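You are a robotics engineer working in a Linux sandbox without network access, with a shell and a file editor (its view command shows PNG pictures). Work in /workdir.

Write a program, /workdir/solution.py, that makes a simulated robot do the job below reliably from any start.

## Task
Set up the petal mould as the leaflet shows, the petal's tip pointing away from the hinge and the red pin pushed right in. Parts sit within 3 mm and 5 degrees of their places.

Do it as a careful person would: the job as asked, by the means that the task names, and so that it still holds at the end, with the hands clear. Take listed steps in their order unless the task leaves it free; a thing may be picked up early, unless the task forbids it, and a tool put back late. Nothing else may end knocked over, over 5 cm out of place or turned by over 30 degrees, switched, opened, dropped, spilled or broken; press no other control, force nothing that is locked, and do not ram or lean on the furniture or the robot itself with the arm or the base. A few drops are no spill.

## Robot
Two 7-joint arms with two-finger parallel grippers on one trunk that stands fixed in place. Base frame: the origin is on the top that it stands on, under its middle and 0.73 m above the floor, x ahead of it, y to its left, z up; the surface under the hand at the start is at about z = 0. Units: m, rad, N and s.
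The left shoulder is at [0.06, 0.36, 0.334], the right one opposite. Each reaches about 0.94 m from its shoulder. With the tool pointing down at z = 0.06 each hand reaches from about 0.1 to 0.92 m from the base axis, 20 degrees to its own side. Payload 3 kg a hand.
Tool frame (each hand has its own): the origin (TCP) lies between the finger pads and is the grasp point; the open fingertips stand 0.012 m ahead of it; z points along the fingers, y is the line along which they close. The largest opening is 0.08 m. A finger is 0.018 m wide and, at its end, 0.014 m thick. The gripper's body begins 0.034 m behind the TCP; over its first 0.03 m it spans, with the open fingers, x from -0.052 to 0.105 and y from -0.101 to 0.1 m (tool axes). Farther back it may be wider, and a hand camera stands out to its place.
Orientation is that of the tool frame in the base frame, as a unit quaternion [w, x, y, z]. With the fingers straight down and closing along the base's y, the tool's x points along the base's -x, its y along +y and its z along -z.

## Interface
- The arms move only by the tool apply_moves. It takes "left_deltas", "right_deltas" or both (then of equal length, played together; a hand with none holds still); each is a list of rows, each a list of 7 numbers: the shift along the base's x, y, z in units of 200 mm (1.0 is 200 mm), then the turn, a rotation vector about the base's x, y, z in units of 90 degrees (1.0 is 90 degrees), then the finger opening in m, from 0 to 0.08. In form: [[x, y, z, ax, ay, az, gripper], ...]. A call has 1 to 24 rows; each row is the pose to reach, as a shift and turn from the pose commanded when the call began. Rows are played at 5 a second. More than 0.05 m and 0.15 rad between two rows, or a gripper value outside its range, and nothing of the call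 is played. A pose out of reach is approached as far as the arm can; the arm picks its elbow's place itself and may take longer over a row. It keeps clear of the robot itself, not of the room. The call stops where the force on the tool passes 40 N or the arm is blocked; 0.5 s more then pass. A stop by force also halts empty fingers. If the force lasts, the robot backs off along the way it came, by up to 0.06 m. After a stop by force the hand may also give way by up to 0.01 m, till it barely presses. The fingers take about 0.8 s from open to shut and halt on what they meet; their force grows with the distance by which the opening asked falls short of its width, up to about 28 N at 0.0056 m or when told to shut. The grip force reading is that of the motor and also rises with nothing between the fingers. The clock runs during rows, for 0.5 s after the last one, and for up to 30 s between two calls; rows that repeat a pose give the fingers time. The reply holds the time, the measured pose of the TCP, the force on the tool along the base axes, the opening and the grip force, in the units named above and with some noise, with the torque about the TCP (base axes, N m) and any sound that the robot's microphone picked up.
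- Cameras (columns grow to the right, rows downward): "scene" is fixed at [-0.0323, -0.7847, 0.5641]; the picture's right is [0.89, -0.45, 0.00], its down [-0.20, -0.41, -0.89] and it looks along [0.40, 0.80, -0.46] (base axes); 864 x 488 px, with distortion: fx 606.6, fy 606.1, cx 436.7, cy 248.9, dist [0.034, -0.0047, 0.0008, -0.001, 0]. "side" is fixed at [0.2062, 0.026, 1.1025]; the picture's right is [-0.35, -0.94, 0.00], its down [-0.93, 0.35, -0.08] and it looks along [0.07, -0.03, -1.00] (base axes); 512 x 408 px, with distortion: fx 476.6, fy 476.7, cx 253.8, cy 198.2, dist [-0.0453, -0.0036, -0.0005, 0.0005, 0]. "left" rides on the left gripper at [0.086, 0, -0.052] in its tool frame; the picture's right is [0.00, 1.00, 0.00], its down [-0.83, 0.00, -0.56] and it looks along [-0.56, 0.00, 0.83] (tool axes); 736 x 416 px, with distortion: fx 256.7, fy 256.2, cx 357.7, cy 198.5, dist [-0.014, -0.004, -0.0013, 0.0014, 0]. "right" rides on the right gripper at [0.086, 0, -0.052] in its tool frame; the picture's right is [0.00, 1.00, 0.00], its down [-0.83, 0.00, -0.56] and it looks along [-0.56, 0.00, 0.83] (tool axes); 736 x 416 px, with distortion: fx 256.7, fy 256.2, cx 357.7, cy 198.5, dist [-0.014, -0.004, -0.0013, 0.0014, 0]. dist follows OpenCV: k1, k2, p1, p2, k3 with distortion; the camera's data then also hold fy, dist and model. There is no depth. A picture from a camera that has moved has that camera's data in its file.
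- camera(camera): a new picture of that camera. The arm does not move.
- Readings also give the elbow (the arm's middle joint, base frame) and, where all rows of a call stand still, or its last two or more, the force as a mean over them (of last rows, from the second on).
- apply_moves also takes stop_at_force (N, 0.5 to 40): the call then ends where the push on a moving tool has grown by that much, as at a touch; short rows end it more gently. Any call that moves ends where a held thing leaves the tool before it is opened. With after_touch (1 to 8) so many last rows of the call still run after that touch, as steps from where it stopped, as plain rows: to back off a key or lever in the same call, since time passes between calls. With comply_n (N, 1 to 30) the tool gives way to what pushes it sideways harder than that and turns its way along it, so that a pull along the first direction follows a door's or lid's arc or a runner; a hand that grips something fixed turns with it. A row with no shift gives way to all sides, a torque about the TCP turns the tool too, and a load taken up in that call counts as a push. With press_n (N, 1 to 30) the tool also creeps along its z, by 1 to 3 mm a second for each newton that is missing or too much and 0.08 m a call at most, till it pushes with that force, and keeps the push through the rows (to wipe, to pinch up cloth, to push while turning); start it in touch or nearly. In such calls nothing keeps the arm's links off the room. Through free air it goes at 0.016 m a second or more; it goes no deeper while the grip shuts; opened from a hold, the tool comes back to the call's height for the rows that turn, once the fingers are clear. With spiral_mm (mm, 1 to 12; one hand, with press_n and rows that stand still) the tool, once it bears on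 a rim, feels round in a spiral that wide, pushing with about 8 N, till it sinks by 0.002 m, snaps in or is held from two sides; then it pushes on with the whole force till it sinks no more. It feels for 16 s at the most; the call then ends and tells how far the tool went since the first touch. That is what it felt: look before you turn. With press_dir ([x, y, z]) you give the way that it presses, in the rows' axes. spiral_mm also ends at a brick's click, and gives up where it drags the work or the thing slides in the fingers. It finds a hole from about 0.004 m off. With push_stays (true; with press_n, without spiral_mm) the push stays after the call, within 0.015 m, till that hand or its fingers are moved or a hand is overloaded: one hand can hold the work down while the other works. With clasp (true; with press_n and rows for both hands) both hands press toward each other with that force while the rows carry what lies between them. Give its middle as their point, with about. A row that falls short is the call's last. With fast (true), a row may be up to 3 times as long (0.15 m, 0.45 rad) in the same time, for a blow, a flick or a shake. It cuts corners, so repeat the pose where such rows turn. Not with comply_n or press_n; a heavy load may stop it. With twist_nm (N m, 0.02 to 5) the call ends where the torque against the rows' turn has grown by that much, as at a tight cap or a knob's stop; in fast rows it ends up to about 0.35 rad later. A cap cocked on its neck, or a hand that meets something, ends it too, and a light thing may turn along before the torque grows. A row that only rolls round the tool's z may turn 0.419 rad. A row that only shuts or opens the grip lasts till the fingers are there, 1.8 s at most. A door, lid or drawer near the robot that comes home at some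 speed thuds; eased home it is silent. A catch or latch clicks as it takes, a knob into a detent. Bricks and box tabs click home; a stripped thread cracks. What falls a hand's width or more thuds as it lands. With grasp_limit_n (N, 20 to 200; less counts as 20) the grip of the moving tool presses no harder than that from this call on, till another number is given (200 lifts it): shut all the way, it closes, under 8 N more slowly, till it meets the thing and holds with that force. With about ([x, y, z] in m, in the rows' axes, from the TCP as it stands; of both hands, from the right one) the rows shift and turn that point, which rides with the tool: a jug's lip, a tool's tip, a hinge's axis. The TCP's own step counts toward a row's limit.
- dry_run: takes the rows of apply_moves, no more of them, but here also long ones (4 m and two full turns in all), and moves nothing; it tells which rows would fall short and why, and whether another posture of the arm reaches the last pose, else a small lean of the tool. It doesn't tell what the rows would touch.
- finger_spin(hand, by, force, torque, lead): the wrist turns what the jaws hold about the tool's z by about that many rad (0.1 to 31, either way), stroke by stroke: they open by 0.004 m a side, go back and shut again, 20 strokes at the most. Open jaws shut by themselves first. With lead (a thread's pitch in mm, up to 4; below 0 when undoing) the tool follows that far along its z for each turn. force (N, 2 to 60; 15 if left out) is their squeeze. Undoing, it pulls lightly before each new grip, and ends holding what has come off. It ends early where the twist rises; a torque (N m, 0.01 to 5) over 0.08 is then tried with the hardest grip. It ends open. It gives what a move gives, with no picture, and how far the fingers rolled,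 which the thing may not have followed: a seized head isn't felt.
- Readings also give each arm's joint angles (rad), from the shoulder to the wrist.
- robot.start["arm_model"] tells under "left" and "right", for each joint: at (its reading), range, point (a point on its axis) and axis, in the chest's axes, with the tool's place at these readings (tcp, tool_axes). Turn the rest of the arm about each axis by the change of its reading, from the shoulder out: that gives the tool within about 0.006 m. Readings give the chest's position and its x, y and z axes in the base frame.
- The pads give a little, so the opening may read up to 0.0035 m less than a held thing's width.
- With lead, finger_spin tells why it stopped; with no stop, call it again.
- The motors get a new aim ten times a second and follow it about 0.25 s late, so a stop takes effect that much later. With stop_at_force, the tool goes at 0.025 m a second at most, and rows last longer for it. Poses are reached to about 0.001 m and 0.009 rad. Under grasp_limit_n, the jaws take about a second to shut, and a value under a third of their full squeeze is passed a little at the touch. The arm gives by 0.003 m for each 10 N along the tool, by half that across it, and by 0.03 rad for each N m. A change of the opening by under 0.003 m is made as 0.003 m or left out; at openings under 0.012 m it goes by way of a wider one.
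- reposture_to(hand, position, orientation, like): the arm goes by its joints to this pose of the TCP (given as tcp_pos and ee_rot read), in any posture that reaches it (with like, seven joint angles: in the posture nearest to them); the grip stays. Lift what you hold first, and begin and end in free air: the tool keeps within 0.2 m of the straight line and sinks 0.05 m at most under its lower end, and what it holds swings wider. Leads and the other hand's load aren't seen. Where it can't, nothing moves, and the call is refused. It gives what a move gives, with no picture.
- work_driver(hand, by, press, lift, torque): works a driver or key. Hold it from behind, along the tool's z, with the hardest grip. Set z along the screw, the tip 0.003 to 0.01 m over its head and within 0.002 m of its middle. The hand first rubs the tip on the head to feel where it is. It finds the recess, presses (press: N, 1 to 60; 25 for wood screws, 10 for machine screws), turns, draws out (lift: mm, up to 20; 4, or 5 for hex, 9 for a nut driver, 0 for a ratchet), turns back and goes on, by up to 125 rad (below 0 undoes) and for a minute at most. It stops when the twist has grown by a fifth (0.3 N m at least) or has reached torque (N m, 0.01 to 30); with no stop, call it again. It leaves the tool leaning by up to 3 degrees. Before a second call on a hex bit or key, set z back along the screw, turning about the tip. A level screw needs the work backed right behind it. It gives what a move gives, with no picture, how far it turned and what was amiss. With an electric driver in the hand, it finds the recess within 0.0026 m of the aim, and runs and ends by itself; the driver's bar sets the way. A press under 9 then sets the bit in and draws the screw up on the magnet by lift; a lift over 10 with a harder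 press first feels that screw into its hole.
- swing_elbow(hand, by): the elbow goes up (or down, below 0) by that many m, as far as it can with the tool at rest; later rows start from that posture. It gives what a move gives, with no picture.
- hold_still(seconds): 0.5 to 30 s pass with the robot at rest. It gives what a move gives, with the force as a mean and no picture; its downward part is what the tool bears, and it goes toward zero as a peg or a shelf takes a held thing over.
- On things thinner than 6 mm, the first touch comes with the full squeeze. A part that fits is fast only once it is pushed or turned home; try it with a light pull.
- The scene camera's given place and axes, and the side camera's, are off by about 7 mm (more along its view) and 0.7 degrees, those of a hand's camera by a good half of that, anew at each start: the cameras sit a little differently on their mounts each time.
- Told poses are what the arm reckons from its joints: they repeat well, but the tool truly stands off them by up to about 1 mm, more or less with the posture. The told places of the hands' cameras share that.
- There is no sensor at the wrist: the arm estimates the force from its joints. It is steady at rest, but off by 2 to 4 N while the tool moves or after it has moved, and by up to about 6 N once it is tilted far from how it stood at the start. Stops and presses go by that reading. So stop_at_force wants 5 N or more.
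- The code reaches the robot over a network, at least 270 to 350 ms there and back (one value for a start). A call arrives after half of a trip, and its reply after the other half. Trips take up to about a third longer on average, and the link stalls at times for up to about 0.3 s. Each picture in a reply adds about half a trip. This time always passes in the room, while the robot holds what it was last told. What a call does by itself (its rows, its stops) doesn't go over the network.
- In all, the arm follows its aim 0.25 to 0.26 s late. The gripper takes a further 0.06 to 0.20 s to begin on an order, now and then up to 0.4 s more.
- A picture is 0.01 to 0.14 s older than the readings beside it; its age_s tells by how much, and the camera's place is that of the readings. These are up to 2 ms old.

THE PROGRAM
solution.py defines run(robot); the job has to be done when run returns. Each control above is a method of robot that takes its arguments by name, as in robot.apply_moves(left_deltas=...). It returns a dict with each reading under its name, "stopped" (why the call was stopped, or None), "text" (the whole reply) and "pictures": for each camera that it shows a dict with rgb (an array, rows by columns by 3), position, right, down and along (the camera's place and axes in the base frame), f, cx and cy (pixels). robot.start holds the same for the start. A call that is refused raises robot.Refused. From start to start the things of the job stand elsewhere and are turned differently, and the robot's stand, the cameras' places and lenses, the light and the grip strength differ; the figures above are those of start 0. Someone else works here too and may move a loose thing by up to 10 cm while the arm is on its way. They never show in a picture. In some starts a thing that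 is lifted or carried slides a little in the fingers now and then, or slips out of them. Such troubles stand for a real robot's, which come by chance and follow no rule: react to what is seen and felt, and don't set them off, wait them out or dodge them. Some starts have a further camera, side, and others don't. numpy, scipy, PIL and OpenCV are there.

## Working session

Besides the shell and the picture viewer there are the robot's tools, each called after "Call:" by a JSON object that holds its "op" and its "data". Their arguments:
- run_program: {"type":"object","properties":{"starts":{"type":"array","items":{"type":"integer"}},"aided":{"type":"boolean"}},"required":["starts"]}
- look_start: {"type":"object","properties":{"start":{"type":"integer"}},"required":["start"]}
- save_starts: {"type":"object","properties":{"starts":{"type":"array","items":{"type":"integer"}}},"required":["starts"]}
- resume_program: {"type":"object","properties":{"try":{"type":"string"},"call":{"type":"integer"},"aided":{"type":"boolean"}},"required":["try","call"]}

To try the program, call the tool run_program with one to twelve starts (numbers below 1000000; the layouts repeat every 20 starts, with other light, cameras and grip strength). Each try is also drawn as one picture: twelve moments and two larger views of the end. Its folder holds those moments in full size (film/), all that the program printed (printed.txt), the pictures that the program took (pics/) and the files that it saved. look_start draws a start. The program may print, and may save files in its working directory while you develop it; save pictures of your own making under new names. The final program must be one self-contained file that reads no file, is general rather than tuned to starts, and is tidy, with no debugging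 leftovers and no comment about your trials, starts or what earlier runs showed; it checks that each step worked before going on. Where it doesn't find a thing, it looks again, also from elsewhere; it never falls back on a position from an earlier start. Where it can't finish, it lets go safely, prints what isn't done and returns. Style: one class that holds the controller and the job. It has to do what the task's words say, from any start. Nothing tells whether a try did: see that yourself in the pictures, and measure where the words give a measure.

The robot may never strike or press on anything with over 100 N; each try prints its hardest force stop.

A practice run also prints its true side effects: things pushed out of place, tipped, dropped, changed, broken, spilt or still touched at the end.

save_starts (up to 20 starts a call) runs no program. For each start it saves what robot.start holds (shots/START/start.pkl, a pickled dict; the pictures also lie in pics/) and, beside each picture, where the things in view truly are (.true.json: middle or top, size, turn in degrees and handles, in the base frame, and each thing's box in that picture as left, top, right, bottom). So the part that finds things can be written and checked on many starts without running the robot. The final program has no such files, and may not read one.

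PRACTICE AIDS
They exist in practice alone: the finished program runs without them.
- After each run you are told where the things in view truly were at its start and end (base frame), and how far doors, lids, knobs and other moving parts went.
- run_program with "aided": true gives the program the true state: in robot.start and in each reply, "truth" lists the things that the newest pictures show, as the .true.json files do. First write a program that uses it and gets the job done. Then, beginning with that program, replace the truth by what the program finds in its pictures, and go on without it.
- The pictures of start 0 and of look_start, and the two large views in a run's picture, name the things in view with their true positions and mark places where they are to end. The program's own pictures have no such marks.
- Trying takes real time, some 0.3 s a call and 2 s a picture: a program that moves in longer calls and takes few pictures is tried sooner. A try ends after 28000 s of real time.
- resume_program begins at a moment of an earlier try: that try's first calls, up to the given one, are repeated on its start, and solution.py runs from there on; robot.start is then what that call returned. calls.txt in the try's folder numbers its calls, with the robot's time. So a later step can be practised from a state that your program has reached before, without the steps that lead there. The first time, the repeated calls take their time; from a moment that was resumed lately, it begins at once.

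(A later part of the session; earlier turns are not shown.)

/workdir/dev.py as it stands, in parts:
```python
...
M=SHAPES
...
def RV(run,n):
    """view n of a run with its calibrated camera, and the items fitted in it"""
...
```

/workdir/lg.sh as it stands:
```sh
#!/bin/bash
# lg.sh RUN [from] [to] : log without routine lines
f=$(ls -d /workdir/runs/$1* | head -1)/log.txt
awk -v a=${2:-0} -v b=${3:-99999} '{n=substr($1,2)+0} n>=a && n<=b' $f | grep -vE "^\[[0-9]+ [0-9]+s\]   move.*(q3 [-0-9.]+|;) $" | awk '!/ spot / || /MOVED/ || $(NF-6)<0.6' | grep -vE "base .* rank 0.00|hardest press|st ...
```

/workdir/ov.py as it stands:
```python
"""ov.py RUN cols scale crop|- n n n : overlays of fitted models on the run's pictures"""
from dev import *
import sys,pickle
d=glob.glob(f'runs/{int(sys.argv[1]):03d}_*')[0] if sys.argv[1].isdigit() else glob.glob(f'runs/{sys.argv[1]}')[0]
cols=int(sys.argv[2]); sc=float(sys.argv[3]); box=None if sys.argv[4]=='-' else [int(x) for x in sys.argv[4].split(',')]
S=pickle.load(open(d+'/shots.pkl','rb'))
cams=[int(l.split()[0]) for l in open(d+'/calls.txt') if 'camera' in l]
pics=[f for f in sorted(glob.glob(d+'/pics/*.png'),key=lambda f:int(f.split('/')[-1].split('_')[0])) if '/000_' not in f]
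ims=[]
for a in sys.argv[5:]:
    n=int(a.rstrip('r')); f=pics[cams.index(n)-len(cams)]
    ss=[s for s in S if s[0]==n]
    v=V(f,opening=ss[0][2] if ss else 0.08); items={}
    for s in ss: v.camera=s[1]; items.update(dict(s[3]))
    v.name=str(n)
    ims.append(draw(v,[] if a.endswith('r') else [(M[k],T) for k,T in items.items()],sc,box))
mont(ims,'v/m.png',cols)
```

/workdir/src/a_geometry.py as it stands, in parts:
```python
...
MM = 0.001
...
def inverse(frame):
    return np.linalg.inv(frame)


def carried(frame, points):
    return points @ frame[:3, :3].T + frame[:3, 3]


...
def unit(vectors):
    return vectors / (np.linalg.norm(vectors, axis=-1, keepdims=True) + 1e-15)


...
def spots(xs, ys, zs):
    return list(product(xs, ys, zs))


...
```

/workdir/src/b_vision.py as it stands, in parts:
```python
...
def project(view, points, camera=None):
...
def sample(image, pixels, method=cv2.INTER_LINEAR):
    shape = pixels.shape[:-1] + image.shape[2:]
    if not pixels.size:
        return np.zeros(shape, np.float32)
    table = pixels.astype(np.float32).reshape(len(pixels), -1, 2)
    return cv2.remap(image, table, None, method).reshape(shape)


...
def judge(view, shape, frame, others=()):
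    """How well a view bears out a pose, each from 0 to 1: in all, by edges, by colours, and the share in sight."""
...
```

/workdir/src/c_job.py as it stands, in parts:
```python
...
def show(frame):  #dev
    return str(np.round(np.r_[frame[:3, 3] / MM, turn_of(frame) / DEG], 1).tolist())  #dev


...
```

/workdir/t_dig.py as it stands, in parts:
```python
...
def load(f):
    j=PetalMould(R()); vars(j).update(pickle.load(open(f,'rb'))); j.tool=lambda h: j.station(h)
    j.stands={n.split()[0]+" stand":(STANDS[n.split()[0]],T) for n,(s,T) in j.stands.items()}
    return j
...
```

Call:
{"op": "run_program", "data": {"starts": [220,221,222,223,224,228,229,230,232,233,234,235]}}

```text
start 220: the program ran to its end; ended at 583 s after 282 calls; force stops 0; side effects: none; picture: runs/047_start220/film.png
truly, at the start (base frame, m): drain grid middle [0.365, 0.32, 0.023], turned -90.0 degrees; wire sieve plate middle [0.365, -0.26, 0.022], turned -90.0 degrees; petal deckle middle [0.527, 0.335, 0.018], turned 148.0 degrees; petal plunger middle [0.424, 0.034, 0.033], turned 84.0 degrees; press lever middle [0.433, -0.343, 0.03], turned -84.0 degrees; hinge pin middle [0.452, -0.07, 0.027], turned -90.0 degrees; iron weight middle [0.387, -0.123, 0.022], turned 161.0 degrees; petal mould leaflet middle [0.625, 0.03, 0.133], turned -90.0 degrees; blue craft board middle [0.35, 0.03, 0.014], turned -90.0 degrees
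truly, at the end (base frame, m): drain grid middle [0.275, 0.03, 0.033], turned -90.0 degrees; wire sieve plate middle [0.275, 0.03, 0.04], turned -90.0 degrees; petal deckle middle [0.276, 0.031, 0.053], turned -90.0 degrees; petal plunger middle [0.276, 0.03, 0.067], turned -91.0 degrees; press lever middle [0.275, 0.043, 0.112], turned -90.0 degrees; hinge pin middle [0.27, 0.135, 0.102], turned -90.0 degrees; iron weight middle [0.275, -0.051, 0.123], turned 67.0 degrees; mould base middle [0.275, 0.035, 0.063], turned -90.0 degrees; blue craft board middle [0.35, 0.03, 0.014], turned -90.0 degrees; petal mould leaflet middle [0.625, 0.03, 0.133], turned -90.0 degrees

start 221: the program ran to its end; ended at 576 s after 268 calls; force stops 0; side effects: none; picture: runs/047_start221/film.png
truly, at the start (base frame, m): drain grid middle [0.365, 0.32, 0.023], turned -90.0 degrees; wire sieve plate middle [0.365, -0.26, 0.022], turned -90.0 degrees; petal deckle middle [0.489, 0.36, 0.019], turned 126.0 degrees; petal plunger middle [0.435, 0.101, 0.033], turned 167.0 degrees; press lever middle [0.527, -0.269, 0.03], turned 179.0 degrees; hinge pin middle [0.452, -0.07, 0.027], turned -90.0 degrees; iron weight middle [0.485, 0.226, 0.022], turned 119.0 degrees; petal mould leaflet middle [0.625, 0.03, 0.133], turned -90.0 degrees; blue craft board middle [0.35, 0.03, 0.014], turned -90.0 degrees; mould base middle [0.275, 0.035, 0.063], turned -90.0 degrees
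truly, at the end (base frame, m): drain grid middle [0.275, 0.03, 0.033], turned -90.0 degrees; wire sieve plate middle [0.275, 0.031, 0.04], turned -90.0 degrees; petal deckle middle [0.275, 0.03, 0.053], turned -90.0 degrees; petal plunger middle [0.274, 0.03, 0.067], turned -90.0 degrees; press lever middle [0.275, 0.043, 0.112], turned -90.0 degrees; hinge pin middle [0.27, 0.135, 0.102], turned -90.0 degrees; iron weight middle [0.275, -0.051, 0.123], turned -120.0 degrees; mould base middle [0.275, 0.035, 0.063], turned -90.0 degrees; blue craft board middle [0.35, 0.03, 0.014], turned -90.0 degrees; petal mould leaflet middle [0.625, 0.03, 0.133], turned -90.0 degrees

start 222: the program ran to its end; ended at 651 s after 318 calls; force stops 0; side effects: none; picture: runs/047_start222/film.png
truly, at the start (base frame, m): drain grid middle [0.365, 0.32, 0.023], turned -90.0 degrees; wire sieve plate middle [0.365, -0.26, 0.022], turned -90.0 degrees; petal deckle middle [0.525, 0.361, 0.018], turned -39.0 degrees; petal plunger middle [0.313, 0.206, 0.033], turned -173.0 degrees; press lever middle [0.492, -0.315, 0.03], turned -135.0 degrees; hinge pin middle [0.452, -0.07, 0.027], turned -90.0 degrees; iron weight middle [0.39, 0.01, 0.022], turned 81.0 degrees; petal mould leaflet middle [0.628, 0.001, 0.133], turned -91.0 degrees; blue craft board middle [0.35, 0.03, 0.014], turned -90.0 degrees
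truly, at the end (base frame, m): drain grid middle [0.276, 0.03, 0.033], turned -91.0 degrees; wire sieve plate middle [0.276, 0.031, 0.04], turned -90.0 degrees; petal deckle middle [0.275, 0.031, 0.053], turned -90.0 degrees; petal plunger middle [0.275, 0.031, 0.067], turned -90.0 degrees; press lever middle [0.276, 0.043, 0.112], turned -91.0 degrees; hinge pin middle [0.272, 0.135, 0.102], turned -90.0 degrees; iron weight middle [0.275, -0.051, 0.123], turned 36.0 degrees; mould base middle [0.276, 0.035, 0.063], turned -90.0 degrees; blue craft board middle [0.35, 0.03, 0.014], turned -90.0 degrees; petal mould leaflet middle [0.628, 0.001, 0.133], turned -91.0 degrees

start 223: the program ran to its end; ended at 606 s after 297 calls; force stops 0; side effects: none; picture: runs/047_start223/film.png
truly, at the start (base frame, m): drain grid middle [0.365, 0.27, 0.023], turned -90.0 degrees; wire sieve plate middle [0.365, -0.31, 0.022], turned -90.0 degrees; petal deckle middle [0.51, 0.326, 0.019], turned 134.0 degrees; petal plunger middle [0.393, 0.107, 0.033], turned 119.0 degrees; press lever middle [0.463, -0.294, 0.03], turned 66.0 degrees; hinge pin middle [0.452, -0.12, 0.027], turned -90.0 degrees; iron weight middle [0.413, -0.02, 0.022], turned 148.0 degrees; petal mould leaflet middle [0.627, -0.009, 0.133], turned -90.0 degrees
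truly, at the end (base frame, m): drain grid middle [0.275, -0.02, 0.033], turned -90.0 degrees; wire sieve plate middle [0.275, -0.02, 0.04], turned -90.0 degrees; petal deckle middle [0.274, -0.019, 0.053], turned -90.0 degrees; petal plunger middle [0.275, -0.02, 0.067], turned -89.0 degrees; press lever middle [0.275, -0.007, 0.112], turned -90.0 degrees; hinge pin middle [0.27, 0.084, 0.102], turned -90.0 degrees; iron weight middle [0.275, -0.101, 0.123], turned 89.0 degrees; mould base middle [0.275, -0.015, 0.063], turned -90.0 degrees; blue craft board middle [0.35, -0.02, 0.014], turned -90.0 degrees; petal mould leaflet middle [0.627, -0.009, 0.133], turned -90.0 degrees

start 224: the program ran to its end; ended at 485 s after 241 calls; force stops 0; side effects: none; picture: runs/047_start224/film.png
truly, at the start (base frame, m): drain grid middle [0.365, 0.32, 0.023], turned -90.0 degrees; wire sieve plate middle [0.365, -0.26, 0.022], turned -90.0 degrees; petal deckle middle [0.469, 0.322, 0.019], turned 100.0 degrees; petal plunger middle [0.424, 0.127, 0.033], turned -64.0 degrees; press lever middle [0.447, -0.333, 0.03], turned 106.0 degrees; hinge pin middle [0.452, -0.07, 0.027], turned -90.0 degrees; iron weight middle [0.389, -0.128, 0.022], turned -14.0 degrees; petal mould leaflet middle [0.625, 0.03, 0.133], turned -90.0 degrees; blue craft board middle [0.35, 0.03, 0.014], turned -90.0 degrees
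truly, at the end (base frame, m): drain grid middle [0.275, 0.03, 0.033], turned -90.0 degrees; wire sieve plate middle [0.275, 0.03, 0.04], turned -90.0 degrees; petal deckle middle [0.276, 0.031, 0.053], turned -90.0 degrees; petal plunger middle [0.276, 0.031, 0.067], turned -91.0 degrees; press lever middle [0.275, 0.042, 0.112], turned -90.0 degrees; hinge pin middle [0.27, 0.134, 0.102], turned -90.0 degrees; iron weight middle [0.275, -0.051, 0.123], turned -99.0 degrees; mould base middle [0.275, 0.035, 0.063], turned -90.0 degrees; blue craft board middle [0.35, 0.03, 0.014], turned -90.0 degrees; petal mould leaflet middle [0.625, 0.03, 0.133], turned -90.0 degrees

start 228: the program ran to its end; ended at 697 s after 336 calls; force stops 0; side effects: none; picture: runs/047_start228/film.png
truly, at the start (base frame, m): drain grid middle [0.365, 0.32, 0.023], turned -90.0 degrees; wire sieve plate middle [0.365, -0.26, 0.022], turned -90.0 degrees; petal deckle middle [0.438, 0.328, 0.019], turned 88.0 degrees; petal plunger middle [0.437, 0.09, 0.033], turned -153.0 degrees; press lever middle [0.456, -0.319, 0.03], turned 80.0 degrees; hinge pin middle [0.452, -0.07, 0.027], turned -90.0 degrees; iron weight middle [0.418, -0.007, 0.022], turned -102.0 degrees; petal mould leaflet middle [0.632, 0.118, 0.133], turned -91.0 degrees; blue craft board middle [0.35, 0.03, 0.014], turned -90.0 degrees; mould base middle [0.275, 0.035, 0.063], turned -90.0 degrees
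truly, at the end (base frame, m): drain grid middle [0.275, 0.03, 0.033], turned 90.0 degrees; wire sieve plate middle [0.275, 0.03, 0.04], turned -90.0 degrees; petal deckle middle [0.275, 0.031, 0.053], turned -90.0 degrees; petal plunger middle [0.276, 0.03, 0.067], turned -91.0 degrees; press lever middle [0.275, 0.042, 0.112], turned -90.0 degrees; hinge pin middle [0.27, 0.135, 0.102], turned -90.0 degrees; iron weight middle [0.276, -0.052, 0.123], turned -160.0 degrees; petal mould leaflet middle [0.632, 0.118, 0.133], turned -91.0 degrees; mould base middle [0.275, 0.035, 0.063], turned -90.0 degrees; blue craft board middle [0.35, 0.03, 0.014], turned -90.0 degrees

start 229: the program ran to its end; ended at 566 s after 265 calls; force stops 0; side effects: none; picture: runs/047_start229/film.png
truly, at the start (base frame, m): drain grid middle [0.365, 0.32, 0.023], turned -90.0 degrees; wire sieve plate middle [0.365, -0.26, 0.022], turned -90.0 degrees; petal deckle middle [0.512, 0.379, 0.019], turned -45.0 degrees; petal plunger middle [0.408, 0.166, 0.033], turned 69.0 degrees; press lever middle [0.528, -0.308, 0.029], turned 2.0 degrees; hinge pin middle [0.452, -0.07, 0.027], turned -90.0 degrees; iron weight middle [0.402, -0.146, 0.022], turned 74.0 degrees; petal mould leaflet middle [0.625, 0.03, 0.133], turned -90.0 degrees
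truly, at the end (base frame, m): drain grid middle [0.275, 0.03, 0.033], turned 90.0 degrees; wire sieve plate middle [0.275, 0.03, 0.04], turned -90.0 degrees; petal deckle middle [0.275, 0.031, 0.053], turned -90.0 degrees; petal plunger middle [0.275, 0.031, 0.067], turned -90.0 degrees; press lever middle [0.275, 0.043, 0.112], turned -90.0 degrees; hinge pin middle [0.27, 0.135, 0.102], turned -90.0 degrees; iron weight middle [0.275, -0.051, 0.123], turned -8.0 degrees; mould base middle [0.275, 0.035, 0.063], turned -90.0 degrees; blue craft board middle [0.35, 0.03, 0.014], turned -90.0 degrees; petal mould leaflet middle [0.625, 0.03, 0.133], turned -90.0 degrees

start 230: the program ran to its end; ended at 654 s after 320 calls; force stops 0; side effects: none; picture: runs/047_start230/film.png
truly, at the start (base frame, m): drain grid middle [0.365, 0.32, 0.023], turned -90.0 degrees; wire sieve plate middle [0.365, -0.26, 0.022], turned -90.0 degrees; petal deckle middle [0.484, 0.333, 0.019], turned 143.0 degrees; petal plunger middle [0.446, 0.16, 0.033], turned -170.0 degrees; press lever middle [0.465, -0.247, 0.03], turned -90.0 degrees; hinge pin middle [0.452, -0.07, 0.027], turned -90.0 degrees; iron weight middle [0.38, 0.038, 0.022], turned 165.0 degrees; petal mould leaflet middle [0.625, 0.03, 0.133], turned -90.0 degrees
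truly, at the end (base frame, m): drain grid middle [0.275, 0.03, 0.033], turned -90.0 degrees; wire sieve plate middle [0.275, 0.03, 0.04], turned -90.0 degrees; petal deckle middle [0.275, 0.03, 0.053], turned -90.0 degrees; petal plunger middle [0.275, 0.03, 0.067], turned -91.0 degrees; press lever middle [0.275, 0.043, 0.112], turned -90.0 degrees; hinge pin middle [0.27, 0.135, 0.102], turned -90.0 degrees; iron weight middle [0.275, -0.05, 0.123], turned 107.0 degrees; mould base middle [0.275, 0.035, 0.063], turned -90.0 degrees; blue craft board middle [0.35, 0.03, 0.014], turned -90.0 degrees; petal mould leaflet middle [0.625, 0.03, 0.133], turned -90.0 degrees

start 232: the program ran to its end; ended at 888 s after 208 calls; force stops 1, the hardest at 40 N; side effects: none; picture: runs/047_start232/film.png
truly, at the start (base frame, m): drain grid middle [0.365, 0.32, 0.023], turned -90.0 degrees; wire sieve plate middle [0.365, -0.26, 0.022], turned -90.0 degrees; petal deckle middle [0.477, 0.332, 0.019], turned -124.0 degrees; petal plunger middle [0.411, 0.088, 0.033], turned -157.0 degrees; press lever middle [0.443, -0.2, 0.03], turned 87.0 degrees; hinge pin middle [0.452, -0.07, 0.027], turned -90.0 degrees; iron weight middle [0.406, -0.015, 0.022], turned 144.0 degrees; petal mould leaflet middle [0.625, 0.03, 0.133], turned -90.0 degrees; blue craft board middle [0.35, 0.03, 0.014], turned -90.0 degrees; mould base middle [0.275, 0.035, 0.063], turned -90.0 degrees
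truly, at the end (base frame, m): drain grid middle [0.275, 0.031, 0.033], turned 90.0 degrees; wire sieve plate middle [0.364, -0.004, 0.037], turned -107.0 degrees; petal deckle middle [0.477, 0.332, 0.019], turned -125.0 degrees; petal plunger middle [0.454, 0.129, 0.033], turned -60.0 degrees; press lever middle [0.443, -0.2, 0.03], turned 87.0 degrees; hinge pin middle [0.452, -0.07, 0.027], turned -90.0 degrees; iron weight middle [0.406, -0.015, 0.022], turned 144.0 degrees; mould base middle [0.275, 0.035, 0.063], turned -90.0 degrees; blue craft board middle [0.35, 0.03, 0.014], turned -90.0 degrees; petal mould leaflet middle [0.625, 0.03, 0.133], turned -90.0 degrees
Stopped: the sieve was not found. Not in place: sieve, deckle, plunger, lever, pin, weight

start 233: the program ran to its end; ended at 577 s after 287 calls; force stops 0; side effects: none; picture: runs/047_start233/film.png
truly, at the start (base frame, m): drain grid middle [0.365, 0.32, 0.023], turned -90.0 degrees; wire sieve plate middle [0.365, -0.26, 0.022], turned -90.0 degrees; petal deckle middle [0.494, 0.335, 0.019], turned -96.0 degrees; petal plunger middle [0.408, 0.082, 0.033], turned -51.0 degrees; press lever middle [0.437, -0.345, 0.03], turned 78.0 degrees; hinge pin middle [0.452, -0.07, 0.027], turned -90.0 degrees; iron weight middle [0.394, -0.023, 0.022], turned -180.0 degrees; petal mould leaflet middle [0.631, 0.028, 0.133], turned -90.0 degrees; blue craft board middle [0.35, 0.03, 0.014], turned -90.0 degrees; mould base middle [0.275, 0.035, 0.063], turned -90.0 degrees
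truly, at the end (base frame, m): drain grid middle [0.274, 0.03, 0.033], turned -90.0 degrees; wire sieve plate middle [0.275, 0.03, 0.04], turned -90.0 degrees; petal deckle middle [0.276, 0.031, 0.053], turned -90.0 degrees; petal plunger middle [0.276, 0.03, 0.067], turned -91.0 degrees; press lever middle [0.275, 0.043, 0.112], turned -90.0 degrees; hinge pin middle [0.27, 0.135, 0.102], turned -90.0 degrees; iron weight middle [0.275, -0.051, 0.123], turned 122.0 degrees; mould base middle [0.275, 0.035, 0.063], turned -90.0 degrees; blue craft board middle [0.35, 0.03, 0.014], turned -90.0 degrees; petal mould leaflet middle [0.631, 0.028, 0.133], turned -90.0 degrees

start 234: the program ran to its end; ended at 459 s after 229 calls; force stops 0; side effects: none; picture: runs/047_start234/film.png
truly, at the start (base frame, m): drain grid middle [0.365, 0.32, 0.023], turned -90.0 degrees; wire sieve plate middle [0.365, -0.26, 0.022], turned -90.0 degrees; petal deckle middle [0.486, 0.326, 0.019], turned 51.0 degrees; petal plunger middle [0.45, 0.129, 0.033], turned -90.0 degrees; press lever middle [0.465, -0.247, 0.03], turned -90.0 degrees; hinge pin middle [0.452, -0.07, 0.027], turned -90.0 degrees; iron weight middle [0.487, -0.011, 0.022], turned -70.0 degrees; petal mould leaflet middle [0.625, 0.03, 0.133], turned -90.0 degrees
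truly, at the end (base frame, m): drain grid middle [0.275, 0.03, 0.033], turned 90.0 degrees; wire sieve plate middle [0.275, 0.03, 0.04], turned -90.0 degrees; petal deckle middle [0.276, 0.031, 0.053], turned -90.0 degrees; petal plunger middle [0.276, 0.03, 0.067], turned -91.0 degrees; press lever middle [0.275, 0.042, 0.112], turned -90.0 degrees; hinge pin middle [0.269, 0.134, 0.102], turned -90.0 degrees; iron weight middle [0.275, -0.051, 0.123], turned 15.0 degrees; mould base middle [0.275, 0.035, 0.063], turned -90.0 degrees; blue craft board middle [0.35, 0.03, 0.014], turned -90.0 degrees; petal mould leaflet middle [0.625, 0.03, 0.133], turned -90.0 degrees

start 235: the program ran to its end; ended at 495 s after 236 calls; force stops 0; side effects: none; picture: runs/047_start235/film.png
truly, at the start (base frame, m): drain grid middle [0.365, 0.32, 0.023], turned -90.0 degrees; wire sieve plate middle [0.365, -0.26, 0.022], turned -90.0 degrees; petal deckle middle [0.474, 0.379, 0.019], turned -120.0 degrees; petal plunger middle [0.397, 0.117, 0.033], turned 132.0 degrees; press lever middle [0.465, -0.247, 0.03], turned -90.0 degrees; hinge pin middle [0.452, -0.07, 0.027], turned -90.0 degrees; iron weight middle [0.403, 0.007, 0.022], turned 81.0 degrees; petal mould leaflet middle [0.634, 0.001, 0.133], turned -91.0 degrees; blue craft board middle [0.35, 0.03, 0.014], turned -90.0 degrees; mould base middle [0.275, 0.035, 0.063], turned -90.0 degrees
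truly, at the end (base frame, m): drain grid middle [0.275, 0.031, 0.033], turned -90.0 degrees; wire sieve plate middle [0.275, 0.031, 0.04], turned -90.0 degrees; petal deckle middle [0.275, 0.031, 0.053], turned -90.0 degrees; petal plunger middle [0.275, 0.031, 0.067], turned -90.0 degrees; press lever middle [0.275, 0.043, 0.112], turned -90.0 degrees; hinge pin middle [0.27, 0.135, 0.102], turned -90.0 degrees; iron weight middle [0.275, -0.051, 0.123], turned 21.0 degrees; mould base middle [0.275, 0.035, 0.063], turned -90.0 degrees; blue craft board middle [0.35, 0.03, 0.014], turned -90.0 degrees; petal mould leaflet middle [0.634, 0.001, 0.133], turned -91.0 degrees
```

```bash
cd /workdir && ./lg.sh 047_start232 50 210 | grep -v "reposture\|  *base\|looking for" | cut -c1-160 | head -60; grep camera runs/047_start232/calls.txt | awk '$1>55{print $1}' | tr '\n' ' '
```

```text
50 inspect grid 50 [-0.2,0.4,-1,0.2,0.1,0] r 0.90 e 0.90 c 1.00 s 1.00 [(0.87),(0.9)]
54 state saved
54 way sieve right [0,0,12.8,0,180,0] 0.072 4.0 
62 check [0.2,0.4,-0.2,-0.1,-0.2,0] r 0.97 e 0.97 c 1.00 s 1.00
67 move right 13 [350,29.3,101.9,127.5,-126.4,0.2] err [-0.5,0.4,-0.1,-0.3,-0.1,0.3] F [-1.1,0.8,-0.8] w 0.0079 STOP row 13  held thing left the tool; the comma
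74 spot sieve 73 [349.5,14.8,28.6,3,-4.2,92.3] r 0.86 e 0.96 c 1.00 s 1.00 MOVED
74 state saved
74 NOTE study sieve
78 way plunger left [0,0,41,46.6,-173.9,0] 0.034 4.0 
87 check [0.5,0.4,-0.7,0.3,-0.5,-0.6] r 0.66 e 0.78 c 0.92 s 0.72
90 aside plunger [455,127.5,9,0,0,-60]
94 held slid [0.1,-0.6,-0.1,-0.1,-0.3,0.4] r 0.64 e 0.76 c 0.98 s 0.55
96 move left 4 [454.7,128.4,49.6,46.7,173.5,0.5] err [0,0.3,1,0,-0.5,-0.3] F [0.7,-2.4,-0.7] w 0.0174 STOP row 4  force on the tool changed by as much as was as
103 spot sieve 102 [363.9,-5.4,29.9,-22.3,-6.1,73.6] r 0.82 e 0.92 c 1.00 s 1.00 MOVED
103 state saved
103 NOTE study sieve
107 way sieve left [-68.5,0.5,1.6,-159.3,2,-11.1] 0.063 -0.4 ROUGH
111 way sieve left [58.6,0.1,2.6,-159.7,1.9,-11] 0.063 -0.01 ROUGH
120 check [-0.4,0.2,-0.2,-0.2,0.4,0] r 0.60 e 0.87 c 0.84 s 0.44
122 move left 1 [380.5,47,30.4,144.5,106.9,-0.2] err [0.4,-1.3,8.3,0.1,0,0.1] F [1.2,-0.9,-0.2] w 0.0056 STOP row 1  force on the tool passed its limit at 40 N 
129 spot sieve 128 [335.2,92.6,32.2,-73.7,-69.6,69.8] r 0.36 e 0.81 c 0.56 s 1.00 MOVED
129 spot sieve 128 [366.8,-6.3,37.1,-75.9,-55.6,56.7] r 0.54 e 0.86 c 0.75 s 1.00 MOVED
129 state saved
129 NOTE study sieve
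136 spot sieve 136 [181.3,46.7,37.5,-70,-70.1,68.5] r 0.40 e 0.84 c 0.81 s 0.29 MOVED
136 way sieve left [-68.5,0.5,1.5,-159.5,2.1,-11.6] 0.071 0.09 ROUGH
140 spot sieve 140 [531.6,-39.2,41,68.8,68.9,68.7] r 0.16 e 0.61 c 0.46 s 0.78 MOVED
145 spot sieve 144 [302,92.3,18.2,3.3,3.8,89.7] r 0.33 e 0.76 c 1.00 s 0.30 MOVED
145 spot sieve 144 [365.1,3.4,47.4,-70.2,-57.6,53.8] r 0.35 e 0.59 c 0.75 s 1.00 MOVED
145 state saved
145 NOTE study sieve
149 spot sieve 149 [318.5,36.9,51.5,86.5,-87.3,-55.6] r 0.16 e 0.49 c 0.55 s 0.83 MOVED
149 way sieve left [58.6,0.1,2.7,-159.5,2.1,-11.6] 0.063 -0.04 ROUGH
153 spot sieve 153 [526.2,-77.2,25.8,25.2,25.3,87.1] r 0.19 e 0.52 c 0.69 s 0.67 MOVED
157 spot sieve 156 [335.2,93.2,35.2,-69.4,-72.8,65.4] r 0.43 e 0.88 c 0.60 s 1.00 MOVED
157 spot sieve 156 [335.2,94.2,35,-68.9,-73.1,64.9] r 0.43 e 0.88 c 0.60 s 1.00 
157 state saved
157 NOTE study sieve
161 spot sieve 161 [361.9,-4.7,36.5,76.2,56.2,56.5] r 0.57 e 0.93 c 0.74 s 0.91 MOVED
161 way sieve left [2.9,31,3,90.5,0.1,0.1] 0.022 1.8 ROUGH
165 spot sieve 165 [361.5,-5,37.2,76.4,56.2,56.5] r 0.26 e 0.87 c 0.42 s 1.00 
169 spot sieve 168 [334.6,103.8,44.2,-71.9,-71.1,67.8] r 0.43 e 0.83 c 0.64 s 1.00 MOVED
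169 spot sieve 168 [334.5,104.4,44.6,-71.9,-71,67.9] r 0.43 e 0.83 c 0.64 s 1.00 
169 state saved
169 NOTE study sieve
174 spot sieve 174 [189,68.9,42,-67.8,-67.9,81.2] r 0.29 e 0.51 c 0.80 s 0.85 MOVED
174 way sieve left [-15,-33.6,2.7,-86,16.3,-15.4] 0.022 1.53 ROUGH
180 spot sieve 180 [260.8,-22,41.8,104,-0.8,-2.5] r 0.16 e 0.77 c 0.49 s 0.57 MOVED
184 spot sieve 183 [335.6,84,36.5,-65.4,-76.2,60.7] r 0.33 e 0.86 c 0.50 s 1.00 MOVED
184 spot sieve 184 [536.3,-185.5,97.5,-0.8,-1.2,-0.4] r 0.33 e 0.60 c 0.85 s 0.83 MOVED
184 state saved
186 spot sieve 186 [241.4,64.1,74.6,-85.4,84.3,-58.4] r 0.25 e 0.74 c 0.50 s 0.79 
189 spot sieve 189 [502.4,-77,59,22.6,33.7,76.3] r 0.37 e 0.73 c 0.64 s 1.00 
192 spot sieve 192 [477.2,329.9,23.9,0.2,0.5,55.5] r 0.24 e 0.59 c 0.57 s 1.00 
195 spot sieve 195 [548.3,-106.6,25.8,-30.2,-20.5,85.4] r 0.20 e 0.77 c 0.59 s 0.55 
198 spot sieve 198 [521.7,135.6,46.8,68.8,66.7,73.2] r 0.23 e 0.68 c 0.55 s 0.58 
201 spot sieve 201 [307.7,37.6,48.6,105.5,-93.1,-46.9] r 0.29 e 0.71 c 1.00 s 0.11 
204 spot sieve 204 [318.8,52.9,46.5,86.6,-87,-56.5] r 0.24 e 0.57 c 0.68 s 0.87 
207 spot sieve 207 [235.9,-8.2,55.7,-83.7,88.2,-54.6] r 0.21 e 0.62 c 0.50 s 1.00 
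56 58 62 73 74 76 78 80 82 87 94 102 103 105 107 109 111 113 115 120 128 129 134 136 138 140 144 145 147 149 151 153 156 157 159 161 163 165 168 169 172 174 178 180 183 184 186 189 192 195 198 201 204 207 
```

```bash
cd /workdir && python3 ov.py 047_start232 2 1 - 78 111 120 128 161 165
```

```text
(no output)
```

View /workdir/v/m.png

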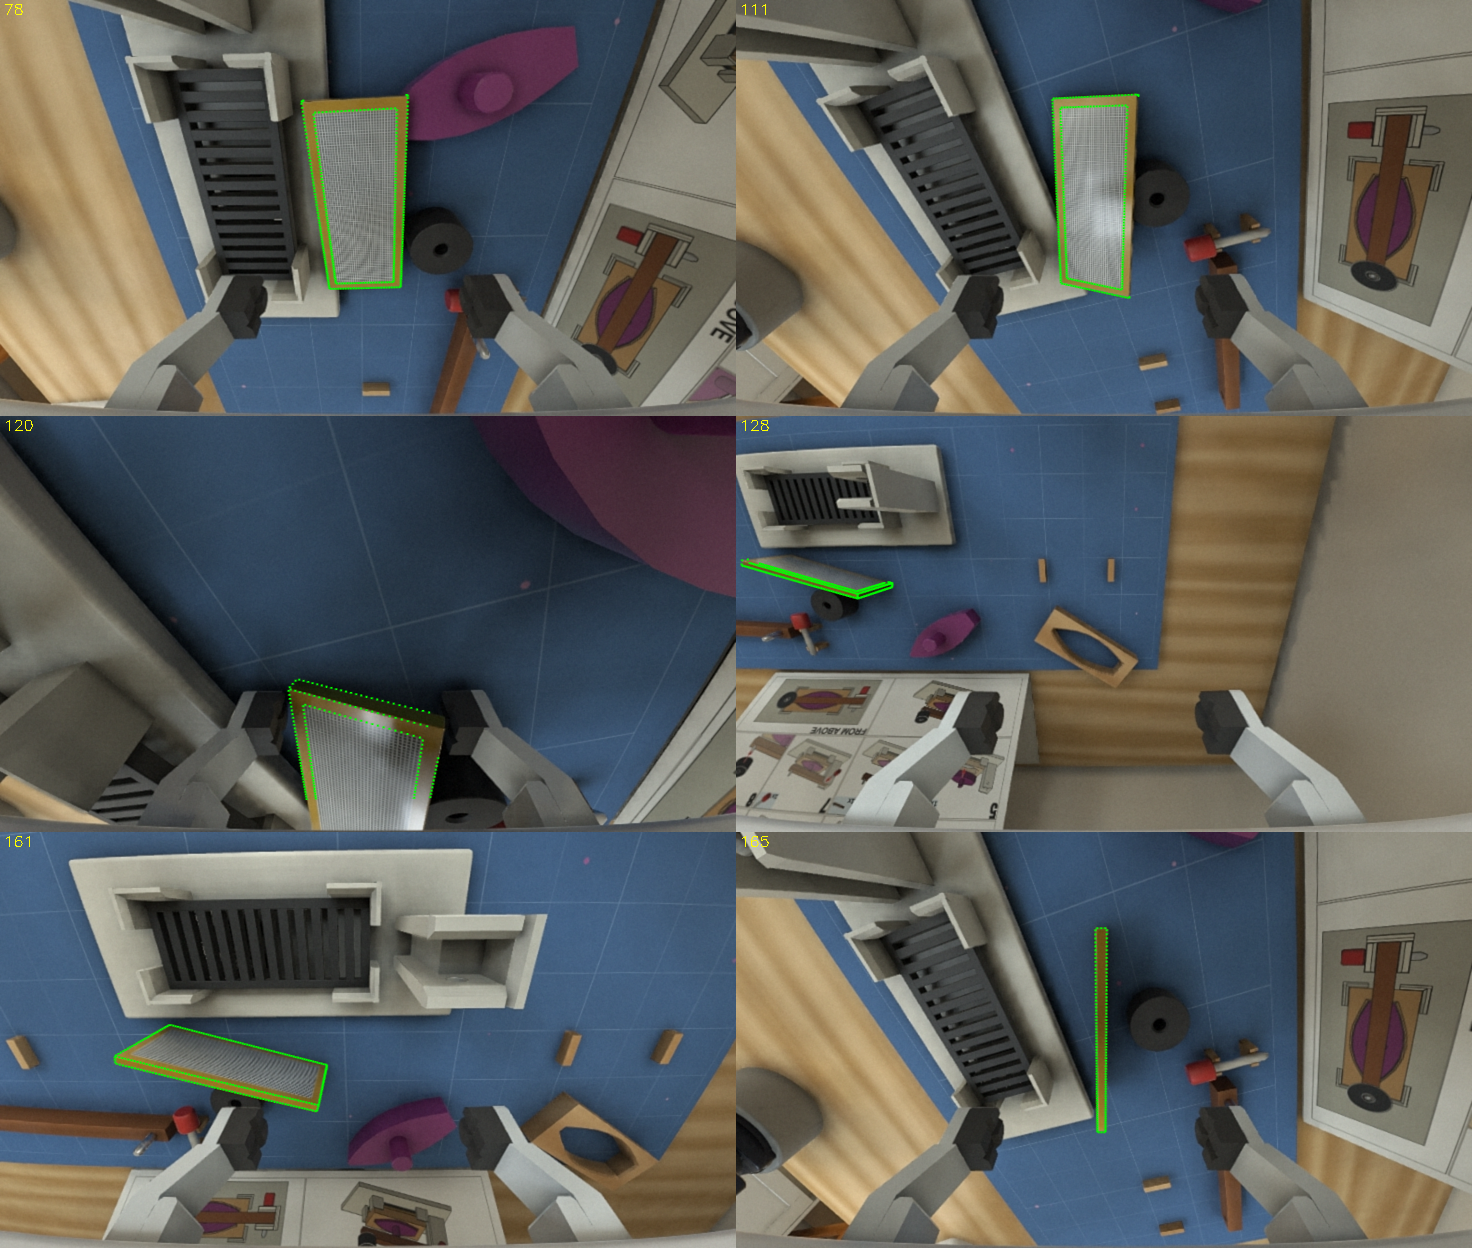

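```bash
cd /workdir && cat > t_a.py <<'E'
from t_dig import *
run='047_start232'; j=load(f'runs/{run}/state157.pkl')
v,it=RV(run,165); T=it['sieve']; print(show(T))
rim=np.arange(-60,61,20)
def tones(v,T,ys,z): 
    p=carried(T,np.array(spots(rim,ys,(z,)))*MM); t=sample(v.tone,project(v,p)); return np.round(np.percentile(t,(10,50,90),axis=0).T,2).tolist()
for n,h in ((128,'left'),(129,'right'),(134,'left'),(136,'left'),(138,'left'),(159,'left'),(161,'left'),(163,'left'),(165,'left')):
    v,it=RV(run,n); h='left' if 'left' in v.file else 'right'; v.camera=v.told@j.mount[h]
    print(n,h,'face %.2f'%unit(carried(inverse(T),v.camera[:3,3]))[2],np.round(judge(v,M['sieve'],T),2),'rim+',tones(v,T,(25.2,),3),'rim-',tones(v,T,(-25.2,),3),'mesh',tones(v,T,(-12,12),3))
for n in (156,168):
    v,it=RV(run,n); F_=it['sieve']; print('false',n,'face %.2f'%unit(carried(inverse(F_),v.camera[:3,3]))[2],'rim+',tones(v,F_,(25.2,),3),'rim-',tones(v,F_,(-25.2,),3),'mesh',tones(v,F_,(-12,12),3))
for n in (58,78,111):
    v,it=RV(run,n); F_=it['sieve']; print('flat',n,'rim',tones(v,F_,(25.2,-25.2),6))
E
python3 t_a.py
```

```text
[361.49  -4.96  37.19  72.72  89.74]
128 left face -0.32 [0.38 0.87 0.43 0.99] rim+ [[0.26, 0.27, 0.28], [-0.94, -0.84, -0.82], [0.15, 0.16, 0.19]] rim- [[-0.03, -0.02, 0.04], [-0.1, 0.04, 0.06], [-0.17, -0.11, -0.08]] mesh [[-0.06, 0.02, 0.07], [-0.17, -0.04, 0.08], [0.0, 0.14, 0.39]]
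129 right face 0.08 [0.4  0.79 0.51 1.  ] rim+ [[0.24, 0.25, 0.26], [-0.94, -0.87, -0.81], [-0.06, -0.04, -0.01]] rim- [[-0.14, -0.01, -0.0], [-0.1, 0.02, 0.03], [-0.5, -0.25, -0.19]] mesh [[0.03, 0.08, 0.22], [-0.66, -0.39, -0.11], [-0.4, -0.11, -0.02]]
134 left face 0.49 [0.45 0.82 0.55 1.  ] rim+ [[0.16, 0.24, 0.25], [-0.98, -0.93, -0.76], [0.38, 0.6, 0.83]] rim- [[-0.02, 0.0, 0.01], [-0.01, 0.0, 0.02], [-0.78, -0.51, -0.4]] mesh [[-0.02, -0.01, 0.0], [-0.0, 0.02, 0.05], [-0.33, -0.13, -0.03]]
136 left face 0.43 [0.38 0.64 0.59 1.  ] rim+ [[0.2, 0.22, 0.27], [-1.02, -0.9, -0.85], [0.22, 0.6, 0.73]] rim- [[-0.04, -0.01, 0.01], [0.0, 0.04, 0.07], [-0.75, -0.46, -0.38]] mesh [[-0.03, -0.01, 0.01], [-0.01, 0.03, 0.06], [-0.33, -0.12, -0.02]]
138 left face -0.25 [0.43 0.85 0.5  1.  ] rim+ [[0.3, 0.31, 0.32], [-1.24, -1.19, -1.13], [0.16, 0.23, 0.28]] rim- [[-0.08, -0.06, -0.05], [0.1, 0.12, 0.13], [0.05, 0.08, 0.16]] mesh [[-0.07, 0.0, 0.08], [-0.11, -0.0, 0.1], [0.2, 0.24, 0.41]]
159 left face -0.56 [0.57 0.81 0.73 0.85] rim+ [[0.25, 0.27, 0.27], [-0.92, -0.89, -0.83], [0.25, 0.29, 0.34]] rim- [[0.01, 0.02, 0.02], [-0.06, -0.04, -0.03], [-0.26, -0.12, -0.05]] mesh [[-0.03, -0.02, 0.0], [-0.01, 0.04, 0.06], [0.02, 0.15, 0.31]]
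161 left face -0.56 [0.61 0.82 0.75 1.  ] rim+ [[0.26, 0.27, 0.28], [-0.95, -0.92, -0.88], [0.22, 0.27, 0.33]] rim- [[0.0, 0.01, 0.01], [-0.03, -0.02, -0.01], [-0.25, -0.13, -0.05]] mesh [[-0.04, -0.02, 0.0], [-0.01, 0.03, 0.05], [0.02, 0.13, 0.27]]
163 left face -0.25 [0.42 0.84 0.5  1.  ] rim+ [[0.3, 0.3, 0.31], [-1.2, -1.16, -1.15], [0.16, 0.18, 0.23]] rim- [[-0.08, -0.07, -0.07], [0.11, 0.12, 0.13], [0.03, 0.1, 0.12]] mesh [[-0.07, 0.0, 0.08], [-0.14, -0.0, 0.1], [0.18, 0.24, 0.4]]
165 left face 0.01 [0.31 0.89 0.34 1.  ] rim+ [[0.26, 0.28, 0.3], [-1.23, -1.11, -0.96], [-0.06, 0.08, 0.41]] rim- [[0.28, 0.29, 0.3], [-1.22, -1.19, -1.05], [-0.06, 0.01, 0.22]] mesh [[0.27, 0.29, 0.3], [-1.21, -1.16, -1.02], [-0.07, 0.01, 0.3]]
false 156 face 0.02 rim+ [[-0.24, -0.19, -0.17], [0.15, 0.21, 0.22], [-0.77, -0.74, -0.67]] rim- [[-0.28, -0.25, -0.22], [0.23, 0.25, 0.26], [-0.81, -0.77, -0.71]] mesh [[-0.25, -0.23, -0.2], [0.19, 0.21, 0.23], [-0.81, -0.76, -0.69]]
false 168 face 0.02 rim+ [[-0.27, -0.2, -0.18], [0.17, 0.18, 0.23], [-0.7, -0.67, -0.57]] rim- [[-0.28, -0.26, -0.23], [0.23, 0.24, 0.25], [-0.86, -0.69, -0.65]] mesh [[-0.26, -0.23, -0.19], [0.2, 0.23, 0.25], [-0.81, -0.69, -0.62]]
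flat 58 rim [[0.21, 0.22, 0.24], [-0.95, -0.84, -0.68], [0.27, 0.34, 0.38]]
flat 78 rim [[0.23, 0.24, 0.25], [-0.94, -0.85, -0.74], [0.43, 0.49, 0.52]]
flat 111 rim [[0.13, 0.2, 0.22], [-0.63, -0.57, -0.26], [0.42, 0.55, 0.7]]
```

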